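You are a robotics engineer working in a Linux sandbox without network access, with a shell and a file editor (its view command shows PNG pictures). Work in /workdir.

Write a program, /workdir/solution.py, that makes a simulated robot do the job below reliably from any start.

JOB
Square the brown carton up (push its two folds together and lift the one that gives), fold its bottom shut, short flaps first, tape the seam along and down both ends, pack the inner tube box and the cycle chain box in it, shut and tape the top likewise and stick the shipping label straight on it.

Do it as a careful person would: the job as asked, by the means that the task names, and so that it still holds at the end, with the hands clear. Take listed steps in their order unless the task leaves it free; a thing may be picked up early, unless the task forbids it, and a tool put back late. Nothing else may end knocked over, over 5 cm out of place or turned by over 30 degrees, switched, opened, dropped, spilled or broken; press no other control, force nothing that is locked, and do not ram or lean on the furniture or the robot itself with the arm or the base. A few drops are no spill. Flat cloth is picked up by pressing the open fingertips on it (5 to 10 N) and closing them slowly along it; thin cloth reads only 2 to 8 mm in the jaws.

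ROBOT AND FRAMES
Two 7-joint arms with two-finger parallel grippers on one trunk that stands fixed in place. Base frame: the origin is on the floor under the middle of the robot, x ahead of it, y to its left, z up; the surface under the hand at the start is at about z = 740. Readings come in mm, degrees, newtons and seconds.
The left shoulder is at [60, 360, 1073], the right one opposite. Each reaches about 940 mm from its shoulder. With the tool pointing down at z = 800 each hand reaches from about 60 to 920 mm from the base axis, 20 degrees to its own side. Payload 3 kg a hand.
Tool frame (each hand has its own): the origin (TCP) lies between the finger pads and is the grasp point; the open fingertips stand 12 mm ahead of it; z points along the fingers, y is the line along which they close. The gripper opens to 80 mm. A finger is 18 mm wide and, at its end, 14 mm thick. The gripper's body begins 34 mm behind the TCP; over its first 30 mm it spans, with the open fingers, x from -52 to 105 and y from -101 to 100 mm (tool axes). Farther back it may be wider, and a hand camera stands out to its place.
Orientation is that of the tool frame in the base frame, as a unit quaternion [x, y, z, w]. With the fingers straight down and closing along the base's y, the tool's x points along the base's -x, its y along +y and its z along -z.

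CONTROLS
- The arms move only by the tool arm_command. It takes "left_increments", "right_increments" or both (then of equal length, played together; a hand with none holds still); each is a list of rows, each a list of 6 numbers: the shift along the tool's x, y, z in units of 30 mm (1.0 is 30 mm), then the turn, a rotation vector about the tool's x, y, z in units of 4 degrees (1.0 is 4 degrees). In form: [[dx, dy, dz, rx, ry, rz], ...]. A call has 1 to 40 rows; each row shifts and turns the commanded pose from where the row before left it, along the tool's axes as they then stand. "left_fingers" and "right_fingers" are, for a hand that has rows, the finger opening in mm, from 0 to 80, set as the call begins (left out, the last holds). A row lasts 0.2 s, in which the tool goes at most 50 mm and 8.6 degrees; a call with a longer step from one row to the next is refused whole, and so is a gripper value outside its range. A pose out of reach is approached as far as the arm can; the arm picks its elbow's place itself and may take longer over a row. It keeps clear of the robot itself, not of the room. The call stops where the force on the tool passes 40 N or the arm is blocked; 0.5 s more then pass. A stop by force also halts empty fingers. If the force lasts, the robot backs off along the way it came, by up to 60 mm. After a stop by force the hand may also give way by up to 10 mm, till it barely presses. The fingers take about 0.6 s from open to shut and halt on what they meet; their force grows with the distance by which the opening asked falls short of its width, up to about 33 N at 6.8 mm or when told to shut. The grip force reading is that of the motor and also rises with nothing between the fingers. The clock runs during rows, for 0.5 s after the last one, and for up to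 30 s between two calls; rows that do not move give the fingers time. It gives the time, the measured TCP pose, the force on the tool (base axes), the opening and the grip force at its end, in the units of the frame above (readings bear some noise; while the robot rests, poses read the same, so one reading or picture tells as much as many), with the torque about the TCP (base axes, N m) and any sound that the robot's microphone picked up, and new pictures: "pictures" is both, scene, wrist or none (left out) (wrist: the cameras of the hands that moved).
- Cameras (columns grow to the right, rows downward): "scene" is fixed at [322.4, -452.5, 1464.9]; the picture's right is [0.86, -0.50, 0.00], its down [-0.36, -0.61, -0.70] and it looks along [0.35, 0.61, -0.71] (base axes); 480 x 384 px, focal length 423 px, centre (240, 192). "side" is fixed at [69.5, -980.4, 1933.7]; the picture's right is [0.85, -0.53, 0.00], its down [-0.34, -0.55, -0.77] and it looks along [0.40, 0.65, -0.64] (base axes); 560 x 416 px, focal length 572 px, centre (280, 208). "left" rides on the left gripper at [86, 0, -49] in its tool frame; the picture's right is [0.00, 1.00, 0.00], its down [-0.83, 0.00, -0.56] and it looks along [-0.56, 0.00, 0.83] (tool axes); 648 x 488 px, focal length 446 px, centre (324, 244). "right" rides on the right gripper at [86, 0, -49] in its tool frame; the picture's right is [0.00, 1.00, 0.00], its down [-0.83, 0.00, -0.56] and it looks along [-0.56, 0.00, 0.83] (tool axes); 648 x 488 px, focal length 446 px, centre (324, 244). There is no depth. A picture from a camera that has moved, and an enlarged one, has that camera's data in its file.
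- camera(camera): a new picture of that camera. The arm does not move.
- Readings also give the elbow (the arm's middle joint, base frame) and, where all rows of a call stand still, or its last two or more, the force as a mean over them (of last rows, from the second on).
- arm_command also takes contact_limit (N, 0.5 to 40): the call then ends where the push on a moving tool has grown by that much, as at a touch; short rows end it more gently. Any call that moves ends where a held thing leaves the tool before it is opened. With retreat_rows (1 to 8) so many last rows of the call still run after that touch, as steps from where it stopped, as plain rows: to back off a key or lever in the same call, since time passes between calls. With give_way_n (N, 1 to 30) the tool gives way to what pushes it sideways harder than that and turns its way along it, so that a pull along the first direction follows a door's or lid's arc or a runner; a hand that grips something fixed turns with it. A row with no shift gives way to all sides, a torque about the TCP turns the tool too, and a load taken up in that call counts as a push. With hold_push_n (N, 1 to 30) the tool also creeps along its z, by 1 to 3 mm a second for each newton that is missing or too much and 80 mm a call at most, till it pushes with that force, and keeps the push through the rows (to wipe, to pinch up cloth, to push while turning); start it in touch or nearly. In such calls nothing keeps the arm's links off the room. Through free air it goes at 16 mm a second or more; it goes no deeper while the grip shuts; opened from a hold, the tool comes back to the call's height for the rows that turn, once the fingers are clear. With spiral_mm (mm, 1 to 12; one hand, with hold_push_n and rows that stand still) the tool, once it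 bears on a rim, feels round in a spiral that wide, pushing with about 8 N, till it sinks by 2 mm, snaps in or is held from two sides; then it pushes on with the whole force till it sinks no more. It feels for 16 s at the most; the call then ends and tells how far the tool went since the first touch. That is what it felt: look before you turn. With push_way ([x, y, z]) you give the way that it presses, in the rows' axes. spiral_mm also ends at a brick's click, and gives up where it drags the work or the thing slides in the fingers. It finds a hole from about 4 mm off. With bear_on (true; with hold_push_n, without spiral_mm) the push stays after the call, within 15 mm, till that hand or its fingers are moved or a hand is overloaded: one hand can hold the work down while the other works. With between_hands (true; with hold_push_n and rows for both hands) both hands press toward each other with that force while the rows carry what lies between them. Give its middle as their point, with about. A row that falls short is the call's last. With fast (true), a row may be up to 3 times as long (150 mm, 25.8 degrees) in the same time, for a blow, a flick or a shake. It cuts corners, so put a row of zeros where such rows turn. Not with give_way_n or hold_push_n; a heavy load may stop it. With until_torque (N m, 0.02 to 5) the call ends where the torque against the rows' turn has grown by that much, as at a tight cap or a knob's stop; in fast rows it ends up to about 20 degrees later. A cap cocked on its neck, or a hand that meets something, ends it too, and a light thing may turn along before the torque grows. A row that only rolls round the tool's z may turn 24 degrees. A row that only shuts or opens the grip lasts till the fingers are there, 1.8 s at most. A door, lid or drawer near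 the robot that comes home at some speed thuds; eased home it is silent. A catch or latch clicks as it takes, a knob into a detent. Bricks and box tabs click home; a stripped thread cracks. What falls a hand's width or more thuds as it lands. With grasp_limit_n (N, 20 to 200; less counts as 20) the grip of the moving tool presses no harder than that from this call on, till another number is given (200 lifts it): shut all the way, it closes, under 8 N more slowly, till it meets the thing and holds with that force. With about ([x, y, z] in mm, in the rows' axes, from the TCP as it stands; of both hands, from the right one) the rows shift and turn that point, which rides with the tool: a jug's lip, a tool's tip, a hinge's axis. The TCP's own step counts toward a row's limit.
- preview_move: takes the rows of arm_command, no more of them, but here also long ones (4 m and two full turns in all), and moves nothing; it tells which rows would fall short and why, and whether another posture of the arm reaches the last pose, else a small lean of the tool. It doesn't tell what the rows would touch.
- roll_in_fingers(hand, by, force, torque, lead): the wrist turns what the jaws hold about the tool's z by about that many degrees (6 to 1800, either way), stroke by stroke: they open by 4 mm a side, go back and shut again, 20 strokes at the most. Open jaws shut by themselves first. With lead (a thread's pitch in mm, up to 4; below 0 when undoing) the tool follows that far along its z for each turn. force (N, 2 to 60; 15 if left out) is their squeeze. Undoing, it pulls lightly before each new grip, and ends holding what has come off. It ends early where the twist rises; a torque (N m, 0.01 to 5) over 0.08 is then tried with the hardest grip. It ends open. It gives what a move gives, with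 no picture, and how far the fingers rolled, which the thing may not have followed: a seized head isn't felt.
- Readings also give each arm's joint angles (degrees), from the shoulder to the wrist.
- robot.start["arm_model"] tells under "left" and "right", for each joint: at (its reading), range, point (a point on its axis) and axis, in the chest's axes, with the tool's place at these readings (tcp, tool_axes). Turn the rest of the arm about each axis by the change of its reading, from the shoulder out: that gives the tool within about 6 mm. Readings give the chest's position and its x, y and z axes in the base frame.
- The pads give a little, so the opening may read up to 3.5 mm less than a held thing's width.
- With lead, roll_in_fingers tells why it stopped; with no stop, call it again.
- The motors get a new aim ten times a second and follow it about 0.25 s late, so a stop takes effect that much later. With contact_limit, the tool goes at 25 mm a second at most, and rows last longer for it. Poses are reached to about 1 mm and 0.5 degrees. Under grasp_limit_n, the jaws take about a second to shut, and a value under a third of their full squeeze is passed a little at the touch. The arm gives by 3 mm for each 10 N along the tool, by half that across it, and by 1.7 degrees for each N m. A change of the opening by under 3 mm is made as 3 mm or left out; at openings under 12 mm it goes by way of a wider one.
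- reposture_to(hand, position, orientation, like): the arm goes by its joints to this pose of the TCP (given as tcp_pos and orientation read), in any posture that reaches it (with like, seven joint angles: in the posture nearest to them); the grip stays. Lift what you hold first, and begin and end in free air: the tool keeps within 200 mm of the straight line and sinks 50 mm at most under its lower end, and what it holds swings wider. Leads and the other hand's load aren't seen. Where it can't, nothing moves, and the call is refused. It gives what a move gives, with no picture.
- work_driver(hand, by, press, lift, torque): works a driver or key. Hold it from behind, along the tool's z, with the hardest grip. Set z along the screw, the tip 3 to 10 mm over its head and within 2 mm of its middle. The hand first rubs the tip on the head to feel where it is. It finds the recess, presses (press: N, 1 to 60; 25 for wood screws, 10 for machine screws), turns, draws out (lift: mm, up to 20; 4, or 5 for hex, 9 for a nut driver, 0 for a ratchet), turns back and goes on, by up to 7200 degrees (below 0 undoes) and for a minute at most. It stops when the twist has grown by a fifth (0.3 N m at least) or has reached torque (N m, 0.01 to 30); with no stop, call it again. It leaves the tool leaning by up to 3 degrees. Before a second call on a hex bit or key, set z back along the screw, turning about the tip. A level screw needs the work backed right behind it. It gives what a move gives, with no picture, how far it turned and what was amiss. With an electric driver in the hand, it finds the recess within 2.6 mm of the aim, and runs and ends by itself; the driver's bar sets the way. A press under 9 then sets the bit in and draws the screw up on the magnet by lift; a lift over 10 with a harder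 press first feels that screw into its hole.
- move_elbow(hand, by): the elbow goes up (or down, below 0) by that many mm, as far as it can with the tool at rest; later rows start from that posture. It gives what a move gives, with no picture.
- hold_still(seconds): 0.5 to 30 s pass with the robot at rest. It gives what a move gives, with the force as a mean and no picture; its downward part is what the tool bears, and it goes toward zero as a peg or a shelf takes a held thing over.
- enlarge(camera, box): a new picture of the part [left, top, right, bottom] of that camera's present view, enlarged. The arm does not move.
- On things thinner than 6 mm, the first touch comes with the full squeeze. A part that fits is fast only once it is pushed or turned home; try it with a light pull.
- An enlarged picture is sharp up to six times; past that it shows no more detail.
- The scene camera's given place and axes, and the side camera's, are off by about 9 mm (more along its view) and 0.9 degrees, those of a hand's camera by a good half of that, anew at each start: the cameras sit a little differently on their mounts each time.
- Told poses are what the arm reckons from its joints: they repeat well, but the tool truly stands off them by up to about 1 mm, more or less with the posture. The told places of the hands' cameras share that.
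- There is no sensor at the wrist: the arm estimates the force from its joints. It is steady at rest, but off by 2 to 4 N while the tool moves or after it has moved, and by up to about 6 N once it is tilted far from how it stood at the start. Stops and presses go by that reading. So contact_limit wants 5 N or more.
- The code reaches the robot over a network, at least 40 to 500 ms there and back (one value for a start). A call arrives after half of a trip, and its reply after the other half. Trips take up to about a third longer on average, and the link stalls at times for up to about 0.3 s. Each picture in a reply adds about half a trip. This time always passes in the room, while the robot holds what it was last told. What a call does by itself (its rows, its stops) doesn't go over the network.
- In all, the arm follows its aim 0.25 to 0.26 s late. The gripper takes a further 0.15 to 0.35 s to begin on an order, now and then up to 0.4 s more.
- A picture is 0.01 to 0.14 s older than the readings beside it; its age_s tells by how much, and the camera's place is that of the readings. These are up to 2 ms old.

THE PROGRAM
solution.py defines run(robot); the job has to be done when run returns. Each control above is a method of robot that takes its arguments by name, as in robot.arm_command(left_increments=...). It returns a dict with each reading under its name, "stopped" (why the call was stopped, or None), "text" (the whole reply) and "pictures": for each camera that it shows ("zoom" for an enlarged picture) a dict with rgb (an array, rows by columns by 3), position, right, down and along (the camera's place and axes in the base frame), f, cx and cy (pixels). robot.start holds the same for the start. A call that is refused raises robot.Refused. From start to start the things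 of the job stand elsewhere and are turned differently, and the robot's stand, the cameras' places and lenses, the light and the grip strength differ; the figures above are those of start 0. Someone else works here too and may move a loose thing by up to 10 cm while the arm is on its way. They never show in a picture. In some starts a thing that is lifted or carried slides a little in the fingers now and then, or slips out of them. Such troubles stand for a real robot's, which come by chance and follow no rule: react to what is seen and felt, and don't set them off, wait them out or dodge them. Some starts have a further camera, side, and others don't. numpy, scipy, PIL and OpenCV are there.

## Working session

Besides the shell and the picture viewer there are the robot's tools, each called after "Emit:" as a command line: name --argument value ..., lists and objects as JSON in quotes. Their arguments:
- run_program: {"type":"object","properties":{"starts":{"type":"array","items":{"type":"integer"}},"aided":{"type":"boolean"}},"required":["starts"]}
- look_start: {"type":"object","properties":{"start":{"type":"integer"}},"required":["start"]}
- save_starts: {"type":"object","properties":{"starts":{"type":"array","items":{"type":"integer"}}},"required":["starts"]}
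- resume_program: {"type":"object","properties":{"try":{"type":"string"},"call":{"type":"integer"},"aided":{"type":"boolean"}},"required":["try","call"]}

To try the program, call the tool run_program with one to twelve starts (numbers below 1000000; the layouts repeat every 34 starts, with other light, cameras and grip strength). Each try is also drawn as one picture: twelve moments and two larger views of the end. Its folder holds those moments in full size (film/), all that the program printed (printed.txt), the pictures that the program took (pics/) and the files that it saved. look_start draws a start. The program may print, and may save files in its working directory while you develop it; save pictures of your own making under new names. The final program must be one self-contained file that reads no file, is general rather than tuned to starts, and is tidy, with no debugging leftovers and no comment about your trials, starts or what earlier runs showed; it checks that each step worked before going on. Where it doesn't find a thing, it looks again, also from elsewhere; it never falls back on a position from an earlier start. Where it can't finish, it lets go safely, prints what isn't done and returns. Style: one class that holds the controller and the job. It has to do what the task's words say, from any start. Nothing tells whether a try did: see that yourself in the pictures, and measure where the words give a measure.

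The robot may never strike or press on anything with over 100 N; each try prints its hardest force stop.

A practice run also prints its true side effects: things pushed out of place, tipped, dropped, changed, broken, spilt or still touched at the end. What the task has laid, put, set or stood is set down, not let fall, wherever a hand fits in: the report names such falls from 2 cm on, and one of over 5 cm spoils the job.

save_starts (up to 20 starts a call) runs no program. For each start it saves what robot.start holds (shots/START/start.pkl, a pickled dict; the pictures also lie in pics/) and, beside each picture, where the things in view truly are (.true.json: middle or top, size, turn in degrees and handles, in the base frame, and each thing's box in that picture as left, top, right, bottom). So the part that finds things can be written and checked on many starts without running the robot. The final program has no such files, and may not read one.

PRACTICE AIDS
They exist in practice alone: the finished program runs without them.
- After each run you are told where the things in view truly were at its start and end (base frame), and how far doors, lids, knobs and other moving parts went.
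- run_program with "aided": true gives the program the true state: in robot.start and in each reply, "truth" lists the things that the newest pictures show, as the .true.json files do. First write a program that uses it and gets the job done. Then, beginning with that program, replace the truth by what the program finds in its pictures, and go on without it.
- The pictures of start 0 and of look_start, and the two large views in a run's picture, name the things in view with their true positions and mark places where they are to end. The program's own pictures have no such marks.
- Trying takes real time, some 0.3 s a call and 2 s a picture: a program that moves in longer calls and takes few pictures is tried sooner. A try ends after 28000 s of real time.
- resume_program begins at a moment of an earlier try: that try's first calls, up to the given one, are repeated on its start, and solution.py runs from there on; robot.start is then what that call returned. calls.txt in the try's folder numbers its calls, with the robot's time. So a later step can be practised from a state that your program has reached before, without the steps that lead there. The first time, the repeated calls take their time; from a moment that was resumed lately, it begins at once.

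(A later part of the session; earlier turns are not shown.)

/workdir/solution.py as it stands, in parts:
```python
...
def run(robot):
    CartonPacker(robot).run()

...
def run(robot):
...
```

```bash
cd /workdir && cat src/5_job.py src/9_tail.py
```

```text
    # ------------------------------------------------------------------ choosing where to work

    def spots(self, yaws, half, support, spacing=40):
        """Poses within reach at which a rectangle is clear of other things and its support on the table."""
        poses = np.array([place(x, y, yaw) for x in np.arange(250, 800, spacing)
                          for y in np.arange(-500, 450, spacing) for yaw in yaws])
        short = 1 - self.inside_edge(poses, support)
        poses[:, :3, 3] += np.outer(np.where(short < spacing, np.maximum(short, 0), 0), self.edge[:3])
        reach = np.max([norm(poses[:, :2, 3] - arm["points"][0, :2]) for arm in self.arms.values()], 0)
        near = norm(poses[:, :3, 3] - self.bench) < 240
        poses = poses[near & (reach < 880) & (self.inside_edge(poses, support) > 0)]
        return poses[self.clearance(poses, half) > 12]

    def inside_edge(self, poses, half):
        return (carried(poses, outline_points(half)) @ self.edge[:3] - self.edge[3]).min(-1)

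    def clearance(self, poses, half):
        return self.gap(carried(poses, outline_points(half) + 20 * Z), 0, self.solids(("table", "carton")))

    def best_spots(self, spots, tests, costs=0.0, keep=(24, 10, 6)):
        """The spots at which one of each test's scripts can be played best, the best first."""
        scores, costs = np.full(len(spots), 20.0), costs + np.zeros(len(spots))
        for test, count in zip(tests, keep):
            scripts = [test(spot) for spot in spots]
            rated = self.rate([s for options in scripts for s in options], ("carton",))
            scores = np.minimum(scores, np.reshape([s for s, _ in rated], (len(spots), -1)).max(1))
            order = np.argsort(costs - scores + 100 * (scores < 0))[:count]
            spots, scores, costs = spots[order], scores[order], costs[order]
        good = scores >= min(scores[0], max(scores[0] - 6, 2))
        return spots[good], scores[good]

    def far_left(self, spots):
        return np.maximum(0, norm(spots[:, :2, 3] - self.arms["left"]["points"][0, :2]) - 720) / 8

    def rim(self):
        return UPRIGHT if self.under else UPTURNED

    def closing_spots(self):
        raised, later = shift(self.rim() * Z), self.taping_spots()[:3]
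        return self.best_spots(self.spots((-15, 0, 15, 30), (90, 125), (85, 120)), [
            lambda spot: [placed(spot @ raised, self.short_flaps())],
            lambda spot: [placed(spot @ raised, self.long_flaps(*v)) for v in FOLDS],
            lambda spot: [script for _, script in self.turns(spot, later)]], keep=(30, 16, 6))[0]

    def taping_spots(self):
        raised = shift((self.rim() + 6) * Z)
        spots = self.spots((55, 70, 85, 100, 115), (90, 125), (85, 120))
        if not self.under:
            rated = self.rate([self.laying_down(spot, spot, -45)[1] for spot in spots], ("carton",))
            spots = spots[[score > 2 for score, _ in rated]]
        self.load["right"] = GUN_BALLS
        spots = self.best_spots(spots, [
            lambda spot: [[step for step in placed(spot @ raised, self.taping(*HOLDS[0])) if "left" not in step]],
            lambda spot: [placed(spot @ raised, self.taping(*hold)) for hold in HOLDS]],
            self.far_left(spots), keep=(40, 10))[0]
        self.load["right"] = NO_BALLS
        return spots

    def playable(self, scripts, load=NO_BALLS):
        self.load["right"] = load
        rated = self.rate(scripts, ("carton",))
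        self.load["right"] = NO_BALLS
        return max(score for score, _ in rated) > 0

    # ------------------------------------------------------------------ the job

    def slide_flat(self, flat, goals):
        """One stroke that slides the flat carton toward one of the goals, around other things."""
        to_middle, half = shift(FLAT / 2 * X), (FLAT / 2, 121)
        start, strokes = flat @ to_middle, {}
        inward = self.edge[:3]
        for goal, share, back, aside in itertools.product(goals, (1, 0.6, 0.3), (0, 50, 100), (0, -40, 40)):
            bulge = aside * np.cross(Z, inward) - back * inward
            way = np.array([shift(bulge * sind(180 * t)) @ between(start, goal, t)
                            for t in np.linspace(0, share, 9)])
            clear = self.clearance(way, half)
            cost = (20 * (1 - share) + distance(start, goal) / 60 + norm(bulge) / 40
                    + max(0, min(clear[0], 8) - clear.min()))
            if self.inside_edge(way, (0, 0)).min() > 45:
                strokes.setdefault(share, []).append((cost, way @ inverse(to_middle)))
        options = []
        for cost, way in (s for group in strokes.values() for s in sorted(group, key=lambda s: s[0])[:8]):
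            for near, far in ((35, 335), (35, 250), (120, 335)):
                if min(self.inside_edge(way @ shift(x * X), (0, 0)).min() for x in (near, far)) > 20:
                    options += [(cost - (far - near) / 40, list(way), dict(zip(hands, (near, far))), slant)
                                for hands in (HANDS, HANDS[::-1]) for slant in (0, 30)]
        for goal, hand in itertools.product(goals, HANDS):
            way = np.array([shift(t * (goal - start)[:3, 3]) @ start for t in (0, 0.5, 1)])
            clear = self.clearance(way, half)
            options.append((max(0, min(clear[0], 8) - clear.min()) + distance(start, goal) / 60
                            + 30 * abs(wrap(heading(goal) - heading(start))) * 3 / distance(start, goal),
                            list(way @ inverse(to_middle)), {hand: 220}, 0))
        costs, ways, spots, slants = zip(*options)
        chosen = self.work("slide the carton", "carton", list(map(self.sliding, ways, spots, slants)), np.array(costs))
        self.expect(ways[chosen][-1] @ to_middle)

    def square_up(self):
        """Square the carton where it lies, or else slide it toward a place with room for that."""
        from_middle = shift(-FLAT / 2 * X)
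        flat = self.at["carton"] @ shift(-(110 + 75 * cosd(self.shear)) * X)
        goals = self.spots(np.arange(-160, -55, 12), (FLAT / 2 + 15, 121), (FLAT / 2 + 15, 58), 24)
        goals, scores = self.best_spots(
            goals, [lambda spot: [placed(spot @ from_middle, self.squaring())]],
            [distance(goal @ from_middle, flat) / 60 for goal in goals], keep=(4,))
        script = placed(flat, self.squaring())
        if self.shear < 15 and (self.rate([script], ("carton",))[0][0] < min(scores[0] - 3, 7 - self.tries)
                                or self.inside_edge(flat @ inverse(from_middle), (FLAT / 2 + 10, 52)) < 0):
            return self.slide_flat(flat, goals)
        self.work("square the carton", "carton", [script])
        self.expect(flat @ shift(264 * X), shear=77)

    def stand_up(self):
        """Take the open carton by a long flap and stand it where its flaps can be folded."""
        parts = carried(self.at["carton"], self.carton())
        lying = self.at["carton"] @ ATTITUDES[self.attitude]
        lying[:3, 3] = parts[:4].mean((0, 1)) - lying[:3, 2] * (self.rim() - 42)
        parts, options = carried(inverse(lying), parts), []
        for spot in self.closing_spots()[:4]:
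            for hand, flap, way, slant, turn in itertools.product(HANDS, parts[4:6], (Y, -Y), (0, 22), (0, 180)):
                grasp, standing = lean(flap.mean(0) + 25 * Z, way, slant), spot @ spin(Z, turn)
                if (lying[:3, :3] @ grasp[:3, 2])[2] < 0.1 and np.trace(lying[:3, :3].T @ standing[:3, :3]) > -0.5:
                    options.append((standing, self.standing_up(hand, lying, standing, grasp, parts.reshape(-1, 3))))
        self.carry("stand the carton up", options, "standing")

    def carry(self, what, options, attitude):
        ends, scripts = zip(*options)
        self.expect(ends[self.work(what, "carton", scripts)], attitude=attitude)

    def fold_short_flaps(self):
        script = placed(self.at["carton"] @ shift(self.rim() * Z), self.short_flaps())
        if not self.playable([script]):
            return self.stand_up()
        self.work("fold the short flaps", "carton", [script])
        self.shear, self.flaps = 90, np.r_[self.flaps[:2], 69, 69]

    def fold_long_flaps(self):
        scripts = [placed(self.at["carton"] @ shift(self.rim() * Z), self.long_flaps(hand, first, self.flaps[:2]))
                   for hand, first in FOLDS if first[0] * (self.flaps[0] - self.flaps[1]) > -15]
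        if not self.playable(scripts):
            return self.stand_up()
        self.work("fold the long flaps", "carton", scripts)
        self.shear, self.flaps = 90, vec(53, 53, 80, 80)

    def turns(self, start, spots):
        return [(spot, self.turning(start, spot @ spin(Z, turn), self.rim(), vec(side, 1, 0), slant))
                for spot in spots for turn, side, slant in ((0, 1, 0), (180, -1, 0), (0, 1, 20))]

    def tape(self):
        """Tape the seam, or else first turn the carton so that the gun can run along it."""
        top = self.at["carton"] @ shift((self.rim() + 6) * Z)
        scripts = [placed(top, self.taping(*hold, tilt)) for hold in HOLDS for tilt in (20, 10, 30)]
        if not self.playable(scripts, GUN_BALLS):
            return self.carry("turn the carton", self.turns(self.at["carton"], self.taping_spots()), "standing")
        self.take_gun()
        try:
            self.sounds = []
            self.work("tape the seam", "carton", scripts, 0.2 * np.arange(len(scripts)), ("left",))
            self.flaps, self.taped = np.full(4, 90.0), self.sounds.count("rip") > 12 and "snap" in self.sounds
        finally:
            if self.holds("right"):
                self.put_gun_down()

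    def take_gun(self):
        grasp = self.see("tape gun") @ GUN_GRASP
        self.work("take the tape gun", "tape gun", [[
            dict(right=[shift(110 * Z) @ grasp], fingers=dict(right=60)), dict(right=[grasp], step=12),
            dict(fingers=dict(right=0), rest=5, holds="right")]])
        if self.gun_place is None:
            self.gun_place = self.at["tape gun"]
        self.load["right"] = GUN_BALLS
        del self.things["tape gun"]
        self.play([dict(right=[shift(200 * Z) @ grasp], step=20, holds="right")])

    def put_gun_down(self):
        grasp = self.gun_place @ GUN_GRASP
        self.at["tape gun"] = self.gun_place
        script = [dict(right=[shift(h * Z) @ grasp for h in (200, 20)], step=20, holds="right"),
                  dict(right=[grasp], step=4), dict(fingers=dict(right=50), rest=4),
                  dict(right=[shift(120 * Z) @ grasp], step=20)]
        self.prepare("put the tape gun back", [script], ignore=("table",))
        self.play(script)
        self.load["right"] = NO_BALLS
        self.mark("tape gun", self.gun_place)
        if self.in_place("tape gun", ["right"]):
            self.gun_place = None

    def return_gun(self):
        """Bring a gun that got out of the hand back to its place."""
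        if not self.holds("right"):
            if distance(self.see("tape gun"), self.gun_place) < 30:
                self.gun_place = None
                return
            self.take_gun()
        self.put_gun_down()

    def turn_over(self):
        """Lay the carton, its bottom taped, on an end wall, from where it can be stood upright."""
        if not self.under:
            self.attitude, self.under, self.flaps, self.taped = "on its head", 90, np.zeros(4), False
        start = self.at["carton"]
        spots = self.spots((70, 90, 110), (90, 100), (85, 92), 50)
        spots = spots[np.argsort([distance(spot, start) for spot in spots])[:30]]
        self.carry("lay the carton down",
                   [self.laying_down(start, spot, roll) for spot in spots for roll in (-60, -45, -30)], "on its end")

    def pack(self):
        name = self.to_pack[0]
        _, _, width, height = GOODS[name]
        box, carton = self.see(name), self.at["carton"]
        taken = [carried(inverse(carton), self.at[other][:3, 3])[1] for other in GOODS if other not in self.to_pack]
        options = []
        for hand, turn, along, slant, half, side in itertools.product(
                HANDS, (0, 180), (0, -22, 22), (0, -20), (0, 180), [-np.sign(taken[0])] if taken else (1, -1)):
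            grasp = spin(Z, turn) @ lean(vec(along, 0, height - 4), X, slant)
            inside = carton @ shift(vec(0, 37 * side, 7)) @ spin(Z, half)
            release = inside @ shift(Z * (131 - height)) @ grasp
            options.append((abs(along) / 8 - slant / 4, inside, self.packing(hand, box @ grasp, release, width)))
        costs, places, scripts = zip(*options)
        inside = places[self.work("pack the " + name, name, scripts, np.array(costs), also="carton")]
        del self.things[name]
        views = self.look(carried(inside, 60 * Z), 420, 1, (30, 22))
        if not self.find(name, views, inside, 70):
            raise RuntimeError("the %s is not seen in the carton" % name)
        del self.things[name]
        self.to_pack.pop(0)

    def stick_label(self):
        """Take the label off its feeder, lay it along one half of the top and press it down."""
        label = self.see("label")
        options = [(hand, spin(Z, roll) @ spin(Y, aside), spin(Z, turn) @ shift(vec(side, 0, UPRIGHT + 6 - 75)))
                   for aside in (0, -16, 16, -32, 32) for hand in HANDS for roll in (90, -90)
                   for turn in (0, 180) for side in (-37, 37)]
        hand, grip, spot = options[self.prepare("stick the label on", [
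            placed(label, self.peeling(hand, grip)) + placed(self.at["carton"] @ spot, self.labelling(hand, grip))
            for hand, grip, spot in options], np.repeat([0, 3, 3, 8, 8], 16), ("carton", "label"))]
        if not self.in_place("label", [hand]):
            raise RuntimeError("the label is not where it was")
        self.play(placed(label, self.peeling(hand, grip)))
        self.busy = {hand}
        try:
            self.see_carton()
            spot = self.at["carton"] @ spot
            laying = placed(spot, self.labelling(hand, grip))
            self.play(laying[:3])
            self.press_label(spot, OTHER[hand], laying[3:])
        finally:
            self.busy = set()
        self.check_label()

    def press_label(self, spot, helper, release):
        """The helper keeps the label down while the other hand lets go, if it can get there."""
        def scripts(hands):
            return [placed(spot, self.pressing_label(hand, way, slant)) for hand in hands
                    for way, slant in ((Y, 0), (-Y, 0), (Y, -25), (-Y, 25))]

        try:
            first = [script[:3] for script in scripts([helper])]
            first = first[self.prepare("hold the label down", first, ignore=("carton",))]
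        except RuntimeError:
            first = []
        self.play(first + release + [{helper: first[0][helper], "step": 20}] if first else release)
        self.busy = set()
        self.play(scripts(HANDS)[self.prepare("press the label down", scripts(HANDS), ignore=("carton",))])

    def check_label(self):
        views, looks = self.see_carton(), LOOKS["label"]
        pose, score = self.search(views, looks["marks"][:1], self.at["carton"] @ shift((UPRIGHT + 6 - 75) * Z), 56, 24)
        if score < 0.6:
            raise RuntimeError("the label is not seen on the carton")
        self.labelled = True
        pose = self.fit(views, lambda: looks["outline"], looks["colours"], pose)[0]
        if abs(wrap(heading(pose) - heading(self.at["carton"]), 180)) > 8:
            raise RuntimeError("the label is not straight")

    def work(self, what, thing, scripts, costs=0.0, eyes=HANDS, also=None):
        """Play the best of some scripts on a thing, if that is still in its place; gives its number."""
        chosen = self.prepare(what, scripts, costs, (thing, also))
        if not self.in_place(thing, [hand for hand in eyes if hand in scripts[chosen][0]]):
            raise RuntimeError("the %s is not where it was" % thing)
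        self.play(scripts[chosen])
        return chosen

    def next_step(self):
        """What the job needs next, by how the carton was last seen."""
        side = "top" if self.under else "bottom"
        if self.gun_place is not None:
            return "putting the tape gun back", self.return_gun
        if self.attitude == "on its head" or (self.taped and not self.under):
            return "turning the carton over", self.turn_over
        if self.attitude != "standing":
            if abs(self.shear - 90) > 40:
                return "squaring the carton", self.square_up
            return "standing the carton up, %s uppermost" % side, self.stand_up
        if self.under and self.to_pack:
            return "packing the " + self.to_pack[0], self.pack
        if min(self.flaps[2:]) < 40 and max(self.flaps[:2]) < 30:
            return "folding the %s's short flaps" % side, self.fold_short_flaps
        if min(self.flaps[:2]) < 30:
            return "folding the %s's long flaps" % side, self.fold_long_flaps
        if not self.taped:
            return "taping the " + side, self.tape
        return None if self.labelled else ("sticking the label on", self.stick_label)

    def run(self):
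        tried, what = collections.Counter(), "finding the things"
        try:
            self.survey()
            while self.next_step():
                what, step = self.next_step()
                self.tries = tried[what] = tried[what] + 1
                if self.tries > 6:
                    raise RuntimeError("it failed again and again")
                try:
                    step()
                except (RuntimeError, self.robot.Refused) as trouble:
                    print("While %s, %s; looking again." % (what, trouble))
                if not self.labelled and not self.holds("right"):
                    self.see_carton()
            print("The job is done.")
        except (RuntimeError, self.robot.Refused) as trouble:
            print("Not done: %s and what follows it (%s)." % (what, trouble))

def run(robot):
    CartonPacker(robot).run()
```

```bash
cd /workdir && cat src/dev.py tools/build.py tools/fake.py tools/off.py tools/ed.py exp.py; nproc; free -g
```

```text
# ======================= development harness =======================
import pickle, base64, time, traceback, zlib
np.set_printoptions(precision=1, suppress=True, linewidth=170)
def xyz(T): return '(%.0f,%.0f|%.1f)'%(*T[:2,3],heading(T))
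class Counted:
    def __init__(s,r,n=0): s.r=r; s.n=n; s.start=r.start; s.Refused=r.Refused; s.truth={}; s.last=None; s.eat(r.start)
    def eat(s,a):
        for t in a.get('truth',[]): s.truth[t['name'].replace('brown carton ','').replace('brown carton','carton')]=dict(t,n=s.n)
    def __getattr__(s,k):
        def f(**kw):
            s.n+=1; a=getattr(s.r,k)(**kw)
            if a.get('pictures'): s.eat(a); s.last=a
            return a
        return f
TRUE={'tape gun':'red tape gun','label':'shipping label'}
class Dev(CartonPacker):
    verbose=1; stop_at=None; record=True
    def state(s): return {k:v for k,v in s.__dict__.items() if k not in('robot','reading','verbose','stop_at')}
    def save(s,tag):
        pickle.dump((s.robot.n,s.state(),s.robot.truth),open('ck_%s.pkl'%tag,'wb'))
    def show(s,tag=''):
        print(tag,'#%d'%s.robot.n,*['%s %s F%s o%.0f'%(h[0].upper(),np.round(s.tool(h)[:3,3]).astype(int),np.round(s.force(h)).astype(int),s.opening(h)) for h in HANDS],len(s.sounds) or '')
    def move(s,**k):
        try: CartonPacker.move(s,**k)
        except RuntimeError: s.show('   !stop'); raise
        if s.verbose>1: s.show('   '+''.join('%s%s'%(h[0],np.round(s.aim[h][:3,3]-s.tool(h)[:3,3]).astype(int)) for h in HANDS if h in k))
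    def push(s,hand,force,way,before):
        f0=(before-s.force(hand))@way; o=CartonPacker.push(s,hand,force,way,before); print('[%s %.0f>%.0f %+.0fmm]'%(hand[0],f0,(before-s.force(hand))@way,o[:3,3]@way),end=''); return o
    def snap(s,hand):
        v=CartonPacker.snap(s,hand); v['n']=s.robot.n
        if s.record:
            p=s.robot.last['pictures'][hand]
            pickle.dump(dict(hand=hand,n=s.robot.n,pic={k:(cv2.imencode('.png',x)[1] if k=='rgb' else x) for k,x in p.items()},reading={k:x for k,x in s.reading.items() if k not in('pictures','text','truth')},truth=s.robot.last.get('truth'),state={k:x for k,x in s.state().items() if k not in('arms','random')}),open('view_%04d.pkl'%s.robot.n,'wb'))
        return v
    def prepare(s,what,scripts,costs=0.0,ignore=()):
        t=time.process_time(); rate=s.rate; got=[]
        def spy(*a,**k):
            r=rate(*a,**k); got.append(r); return r
        s.rate=spy
        try: i=CartonPacker.prepare(s,what,scripts,costs,ignore)
        except RuntimeError: print('  FAILED',what,np.sort([x for x,_ in got[0]])[::-1][:5]); s.why(scripts[np.argmax([x for x,_ in got[0]])],ignore); raise
        finally: del s.rate
        if s.verbose: print('  %s: %d/%d score %.0f #%d'%(what,i,len(scripts),got[0][i][0],s.robot.n),end=' ')
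        return i
    def why(s,script,ignore=('carton',)):
        line=timeline(script); best={}
        for h,w in line.items():
            held=np.vstack([s.hand_balls(h)]); c=carried(w,held[:,:3]); o=h+':'
            for k,pl in {**{k:[v] for k,v in s.room.items()},**s.things}.items():
                g=s.gap(c,held[:,3],pl)
                if k not in ignore and g.min()<25: o+=' %s %.0f@%d'%(k,g.min(),g.argmin())
            f=s.postures(h,[w],40,list(s.room)+list(s.things),(np.zeros((1,3)),vec(0)))[0]
            if f:
                sc,q=f[0]; a=s.arms[h]; m=np.minimum(q-a['low'],a['high']-q); m[:,3]=np.minimum(m[:,3],q[:,3]-35); k,j=np.unravel_index(m.argmin(),m.shape); g=s.own_gap(*s.balls(h,q))
                o+=' | arm %.0f q%d %.0f@%d/%d own %.0f@%d miss %.0f'%(sc,j+1,m.min(),k,len(w),g.min(),g.argmin(),norm(s.forward(h,q)[0][:,:3,3]-w[:,:3,3]).max()); best[h]=q
            else: o+=' | no posture'
            print('   ',o)
        if len(best)==2:
            g=s.apart(*(s.balls(h,q) for h,q in best.items())); L=16; g[:,L:,L:]=99; print('    pair %.0f'%g.min(),np.unravel_index(g.argmin(),g.shape))
    def true_carton(s,n0):
        T={k:t for k,t in s.robot.truth.items() if t['n']>n0}
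        if not T: return ''
        P=carried(s.at['carton'],s.carton()); C=P.mean(1); e=[]
        for k,t in T.items():
            if k=='carton' or k.endswith('wall'): d=t['centre']-C[:4]; e.append(d[norm(d).argmin()])
        return ' err %s'%np.mean(e,0) if e else '' , ' '.join('%s=%.0f'%(''.join(w[0] if w!='back' else 'K' for w in n.split()),t['now']) for n,t in sorted(T.items()) if 'now' in t and ('flap' not in n or 2<abs(t['now'])<88) and n not in ('back wall',))
    def find_carton(s,views,guesses,radius,turn):
        q=CartonPacker.find_carton(s,views,guesses,radius,turn)
        print('\n    C q%.2f'%q,s.attitude,xyz(s.at['carton']),'sh %.0f'%s.shear,np.round(s.flaps).astype(int),*s.true_carton(min(v['n'] for v in views)-1),'#%d'%s.robot.n); return q
    def find(s,name,views,near,radius,turn=180):
        ok=CartonPacker.find(s,name,views,near,radius,turn); t=s.robot.truth.get(TRUE.get(name,name))
        if not ok: print('<%s?>'%name,end='')
        elif t: T=place(*t['centre'][:2],t['yaw']); print('<%s %s %.1f>'%(name[:5],(inverse(T)@s.at[name])[:2,3],wrap(heading(s.at[name])-heading(T),180 if name in GOODS else 360)),end='')
        return ok
    def edges(s,view,parts,colours,reach):
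        r=CartonPacker.edges(s,view,parts,colours,reach)
        if reach==10: print('{%d/%d}'%(len(r[0][0]),r[1]),end='')
        return r
    def next_step(s):
        r=CartonPacker.next_step(s)
        if r and getattr(s,'told',None)!=s.robot.n:
            s.told=s.robot.n; s.save(s.robot.n); print('== %s #%d t%.0f cpu%.0f'%(r[0],s.robot.n,s.reading['clock'],time.process_time()))
            if s.stop_at and s.stop_at in r[0]: raise KeyboardInterrupt
        return r
    def survey(s):
        if 'carton' not in s.at: CartonPacker.survey(s)
def run(robot):
    r=Counted(robot)
    if 'arm_model' not in r.start: r.start=dict(pickle.loads(zlib.decompress(base64.b64decode(START))),**r.start)
    if STATE:
        r.n,d,tr=pickle.loads(zlib.decompress(base64.b64decode(STATE))); r.truth=dict(tr,**r.truth)
        if 'left_tcp_pos' not in r.start: r.start=dict(r.start,**robot.hold_still(seconds=0.5)); r.n+=1
    b=Dev(r)
    if STATE: b.__dict__.update(d); b.told=None; b.load={h:GUN_BALLS if len(v) else NO_BALLS for h,v in b.load.items()}
    try: main(b)
    except KeyboardInterrupt: pass
    except Exception:
        print(''.join(traceback.format_exc().splitlines(True)[-9:])[-900:]); b.show(); print(b.reading['text'][-300:]); r.camera(camera='side')
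#!/usr/bin/env python3
# build.py [RUN:TAG]  -> dev solution.py ;  build.py final
import sys,glob,pickle,zlib,base64,re
src=''.join(open(f).read() for f in sorted(glob.glob('/workdir/src/[0-9]*.py')))
if sys.argv[1:]==['final']: open('/workdir/solution.py','w').write(src); sys.exit()
enc=lambda b:repr(base64.b64encode(zlib.compress(b)))
state='None'; s=9
if len(sys.argv)>1:
    r,tag=sys.argv[1].split(':'); d=sorted(glob.glob(f'/workdir/runs/{r}_*'))[0]; s=int(d.split('start')[1])%34
    b=open(glob.glob(f'{d}/**/ck_{tag}.pkl',recursive=True)[0],'rb').read(); state=enc(b); print('resume',d.split('/')[-1],'call',pickle.loads(b)[0])
st=pickle.load(open(f'/workdir/shots/{s}/start.pkl','rb'))
open('/workdir/solution.py','w').write(src+open('/workdir/src/dev.py').read()+'STATE=%s\nSTART=%s\n'%(state,enc(pickle.dumps({k:st[k] for k in('arm_model','chest position')})))+open('/workdir/exp.py').read())
# kinematics-only robot: fake.py layouts...  (runs the planning of the whole job with perfect outcomes)
import sys,glob,os,io,contextlib
os.environ['OMP_NUM_THREADS']=os.environ['OPENBLAS_NUM_THREADS']='1'
sys.path.insert(0,'/workdir/tools')
import lays
exec(''.join(open(f).read() for f in sorted(glob.glob('/workdir/src/[0-9]*.py')))+open('/workdir/src/dev.py').read())
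class FakeRobot:
    class Refused(Exception): pass
    def __init__(s,n): s.start=lays.start(n); s.now={k:v for k,v in s.start.items() if k!='pictures'}; s.now['text']=''; s.k=CartonPacker(s); s.n=0
    def set(s,h,q):
        T=s.k.forward(h,q)[0][0]; s.now=dict(s.now,**{h+'_tcp_pos':T[:3,3],h+'_orientation':Rotation.from_matrix(T[:3,:3]).as_quat(),h+'_joint angles':q[0]}); s.k.reading=s.now
    def arm_command(s,**kw):
        s.n+=1
        for h in HANDS:
            if h+'_increments' in kw:
                T=s.k.tool(h); q=s.k.joints(h)[None]
                for r in np.array(kw[h+'_increments']):
                    D=shift(r[:3]*30); D[:3,:3]=Rotation.from_rotvec(r[3:]*4,degrees=True).as_matrix(); T=T@D
                    if r.any(): q,e=s.k.solve(h,T,q,2); assert e[0]<3,'fell short'
                s.set(h,s.k.solve(h,T,q,4)[0]); s.now[h+'_opening']=max(3,kw.get(h+'_fingers',s.now[h+'_opening']))
        return s.now
    def reposture_to(s,hand,like,**k): s.n+=1; s.set(hand,np.array([like])); return s.now
    def hold_still(s,**k): return s.now
    def camera(s,**k): return s.now
class Fake(Dev):
    def snap(s,hand): s.robot.n+=2; return hand
    def survey(s): s.look(s.bench,490,4)
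    def follow_others(s,v): pass
    def in_place(s,*a): return True
    def push(s,*a): return np.eye(4)
    def save(s,t): pass
    def holds(s,h): return s.asked[h]==0 and (s.inplay or s.load[h] is GUN_BALLS)
    inplay=False
    def play(s,sc):
        s.inplay=True; Dev.play(s,sc); s.inplay=False; s.sounds=['rip']*16+['snap']
    def find(s,name,views,near,*a):
        s.mark(name,near); s.log+='' if len(views)>1 or a[0]==70 else ' [1view]'; return True
    def search(s,v,m,near,*a): return near@shift(37*X),1
    def fit(s,v,m,c,pose): return pose,(),1
    def find_carton(s,views,*a):
        P=s.at['carton']
        if s.attitude=='standing' and abs(wrap(heading(P)-40))>90: P=P@spin(Z,180)
        s.expect(P); s.log+='' if len(views)>1 else ' [1view]'
        if s.tab(P) not in s.log[-70:]: s.log+=' '+s.tab(P)
        return 1
    def next_step(s): return CartonPacker.next_step(s)
    def tab(s,P): return '(%.0f,%.0f|%.0f)'%(*(inverse(s.table)@P)[:2,3],heading(P))
    def prepare(s,what,*a,**k):
        f=io.StringIO()
        try:
            with contextlib.redirect_stdout(f): i=Dev.prepare(s,what,*a,**k)
        except RuntimeError: s.log+=f.getvalue().strip(); raise KeyboardInterrupt
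        sc=float(f.getvalue().split('score')[-1].split()[0])
        if sc<LOW: s.log+=' %s:%.0f'%(what[:4].strip(),sc)
        return i
LOW=int(os.environ.get('LOW',99))
BASE={1:(-425,-525),3:(-425,-575),6:(-425,-525),8:(-375,-525),18:(-425,-525),23:(-425,-525),32:(-475,-525)}
def make(n):
    T=lays.truth(n); b=Fake(FakeRobot(n)); b.log=''
    if 'red tape gun' in T: g=T['red tape gun']; F=place(*g['centre'][:2],g['yaw']-5)@shift(vec(-227,758,0))
    else: F=place(*-vec(*BASE[n]),0)
    b.table=F; big=lambda lo,hi:block(F,lo,hi)
    b.room['left']=big((-3e3,8,0),(3e3,99,3e3))[[4]]; b.room['back']=big((708,0,0),(999,1,1))[[3]]; b.edge=-big((13,0,0),(99,1,1))[3]
    L=F@shift(vec(457,-440,0))@spin(Z,-2)
    b.room['leaflet']=np.vstack([block(L@spin(Y,35),(-3,-280,0),(300,280,325))[[1,3,4]],[[0,0,1,1010]]])
    for k in ('inner tube box','cycle chain box','label','tape gun'):
        t=T.get(TRUE.get(k,k)) or dict(centre=carried(F,vec(227,-758,29)),yaw=heading(F)+5); b.mark(k,place(*t['centre'][:2],t['yaw']))
    c=T['brown carton inside']; b.expect(place(*c['top'][:2],c['yaw'])@shift(vec(75,40,0))); b.bench=b.at['carton'][:3,3]
    return b
def one(n):
    b=make(n); t=time.process_time(); f=io.StringIO()
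    try:
        with contextlib.redirect_stdout(f): b.run()
    except KeyboardInterrupt: pass
    except Exception as e: b.log+=' !! '+''.join(traceback.format_exc().splitlines(True)[-5:])
    return '%d #%d %.0fs%s %s'%(n,b.robot.n,time.process_time()-t,b.log,f.getvalue().strip().replace('The job is done.','OK'))
if __name__=='__main__':
    from multiprocessing import Pool
    for r in Pool(2).imap(one,[int(a) for a in sys.argv[1:]] or range(34)): print(r,flush=True)
# offline harness: recorded pictures -> views
import sys,glob,os,pickle,time
os.environ['OMP_NUM_THREADS']=os.environ['OPENBLAS_NUM_THREADS']='1'
sys.path.insert(0,'/workdir/tools')
import lays
exec(''.join(open(f).read() for f in sorted(glob.glob('/workdir/src/[0-9]*.py'))))
np.set_printoptions(precision=1,suppress=True,linewidth=170)
class Rec:
    class Refused(Exception): pass
    def __init__(s,start): s.start=start; s.d=None
    def hold_still(s,**k): return s.d['reading']
    def camera(s,camera): return {'pictures':{camera:dict(s.d['pic'],rgb=cv2.imdecode(s.d['pic']['rgb'],1))}}
def load(run):
    D=pickle.load(open(glob.glob(f'/workdir/runs/{run}/data.pkl')[0],'rb')); r=Rec(D['start']); b=CartonPacker(r); V=[]
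    for d in D['data']:
        r.d=d; v=b.snap(d['hand']); v.update(tag=d['tag'],rgb=cv2.imdecode(d['pic']['rgb'],1),truth=d.get('truth')); V.append(v)
    return b,V,D
PAL=np.array([[40,120,40],[230,230,230],[170,120,60],[255,140,0],[230,0,0],[0,60,255],[20,20,20],[120,0,120]],np.uint8)
def draw(b,v,parts=None,kinds=False):
    im=np.ascontiguousarray(PAL[v['kinds']] if kinds else v['rgb'])
    for P in parts or []:
        for part in np.clip(b.project(v,P),-3000,3000).astype(np.float32): cv2.polylines(im,[np.round(16*cv2.convexHull(part)).astype(np.int32)],True,(0,255,255),1,cv2.LINE_AA,4)
    return im
def sheet(ims,cols,w,out='/workdir/v/a.png'):
    ims=[cv2.resize(i,(w,int(i.shape[0]*w/i.shape[1])),interpolation=cv2.INTER_AREA) for i in ims]; ims+=[ims[0]*0]*(-len(ims)%cols)
    cv2.imwrite(out,np.vstack([np.hstack(ims[i:i+cols]) for i in range(0,len(ims),cols)])[...,::-1])
def sub(p,*pairs):
    p='/workdir/src/'+p; s=open(p).read()
    for a,b in zip(pairs[::2],pairs[1::2]):
        assert s.count(a)==1,(p,a,s.count(a)); s=s.replace(a,b)
    open(p,'w').write(s)
def cut(p,a,b,new=''):
    p='/workdir/src/'+p; s=open(p).read(); i=s.index(a); j=s.index(b,i) if b else len(s); open(p,'w').write(s[:i]+new+s[j:])
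KIND=Aided
BASE={1:(-425,-525),3:(-425,-575),6:(-425,-525),8:(-375,-525),18:(-425,-525),23:(-425,-525),32:(-475,-525)}
def main(b):
    b.verbose=0; data=[]
    def snap(h,tag):
        t0=b.tool(h); b.wait(0.5); r=b.robot.camera(camera=h); p=r['pictures'][h]
        if not data: print(list(r.keys()),{k:v for k,v in p.items() if k!='rgb'})
        data.append(dict(tag=tag,hand=h,pic={k:(cv2.imencode('.png',v)[1] if k=='rgb' else v) for k,v in p.items()},reading={k:v for k,v in b.reading.items()if k!='pictures'},truth=r.get('truth'),drift=distance(t0,b.tool(h))))
    h='right'; T=b.tool(h); b.move(right=[shift(Z*(1180-T[2,3]))@T]); q=b.joints(h)
    for a in np.linspace(105,-195,6):
        q[6]=a; assert b.travel(h,q); snap(h,'survey')
    T={t['name']:t for d in data for t in d['truth']}; T.update({t['name']:t for t in b.robot.start['truth']})
    g=T['red tape gun']; F=place(*g['centre'][:2],g['yaw']-5)@shift(vec(-227,758,0)); b.true_room(F[:2,3],g['yaw']-5,T)
    c=T['brown carton inside']; flat=place(*c['top'][:2],c['yaw'])@shift(vec(-110,40,0)); target=carried(flat,185*X)
    b.things['carton']=block(flat,(0,-121,0),(371,121,14))
    for h in HANDS[::-1]:
        used=[]
        for k in range(3):
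            az=[a for a in range(0,360,30) if all(abs(wrap(a-u))>65 for u in used)]
            opts=[(a,[{h:[place(*target[:2],a)@spin(Y,-s)@lean(vec(-170,0,r),-X,0)]}]) for a in az for s,r in ((0,370),(-15,370))]
            try: i=b.prepare('look',[o for _,o in opts])
            except RuntimeError: break
            used.append(opts[i][0]); snap(h,'look')
        print(h,used,end=' ')
    print('drift %.2f'%max(d['drift'] for d in data),b.robot.n)
    pickle.dump(dict(data=data,start={k:v for k,v in b.robot.start.items() if k!='pictures'},table=F),open('data.pkl','wb'))
2
               total        used        free      shared  buff/cache   available
Mem:               3           0           3           0           0           3
Swap:              0           0           0
```

```bash
cd /workdir && cat > exp.py <<'E'
def main(b):
    b.run()
E
python3 tools/build.py && python3 -c "import ast;ast.parse(open('solution.py').read())"; cat tools/lays.py tools/last.sh tools/m.py; df -h . | tail -1
```

```text
# per-layout truth (dev only): table frame, things
import json,glob,pickle,numpy as np
def truth(s):
    th={}
    for f in sorted(glob.glob(f'/workdir/shots/{s}/pics/*.true.json')):
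        for t in json.load(open(f))['things']: th[t['name']]=t
    return th
def start(s): return pickle.load(open(f'/workdir/shots/{s}/start.pkl','rb'))
#!/bin/bash
# last.sh n cols width [glob]
d=$(ls -d runs/* | tail -1); python3 tools/m.py v/b.png $2 $3 $(ls $d/pics/*${4:-}.png | tail -$1); echo $d
import sys
from PIL import Image,ImageDraw
# m.py out cols width files...
out,n,w=sys.argv[1],int(sys.argv[2]),int(sys.argv[3]); fs=sys.argv[4:]
ims=[]
for f in fs:
    im=Image.open(f).convert('RGB'); im=im.resize((w,int(im.height*w/im.width)),Image.LANCZOS); ImageDraw.Draw(im).text((4,4),'/'.join(f.split('/')[-3::2])[:-4],fill=(255,255,0)); ims.append(im)
h=max(i.height for i in ims)
M=Image.new('RGB',(w*min(n,len(ims)),h*((len(ims)+n-1)//n)))
for i,im in enumerate(ims): M.paste(im,(w*(i%n),h*(i//n)))
M.save(out)
/dev/vda        252G  2.0G   80G   3% /
```

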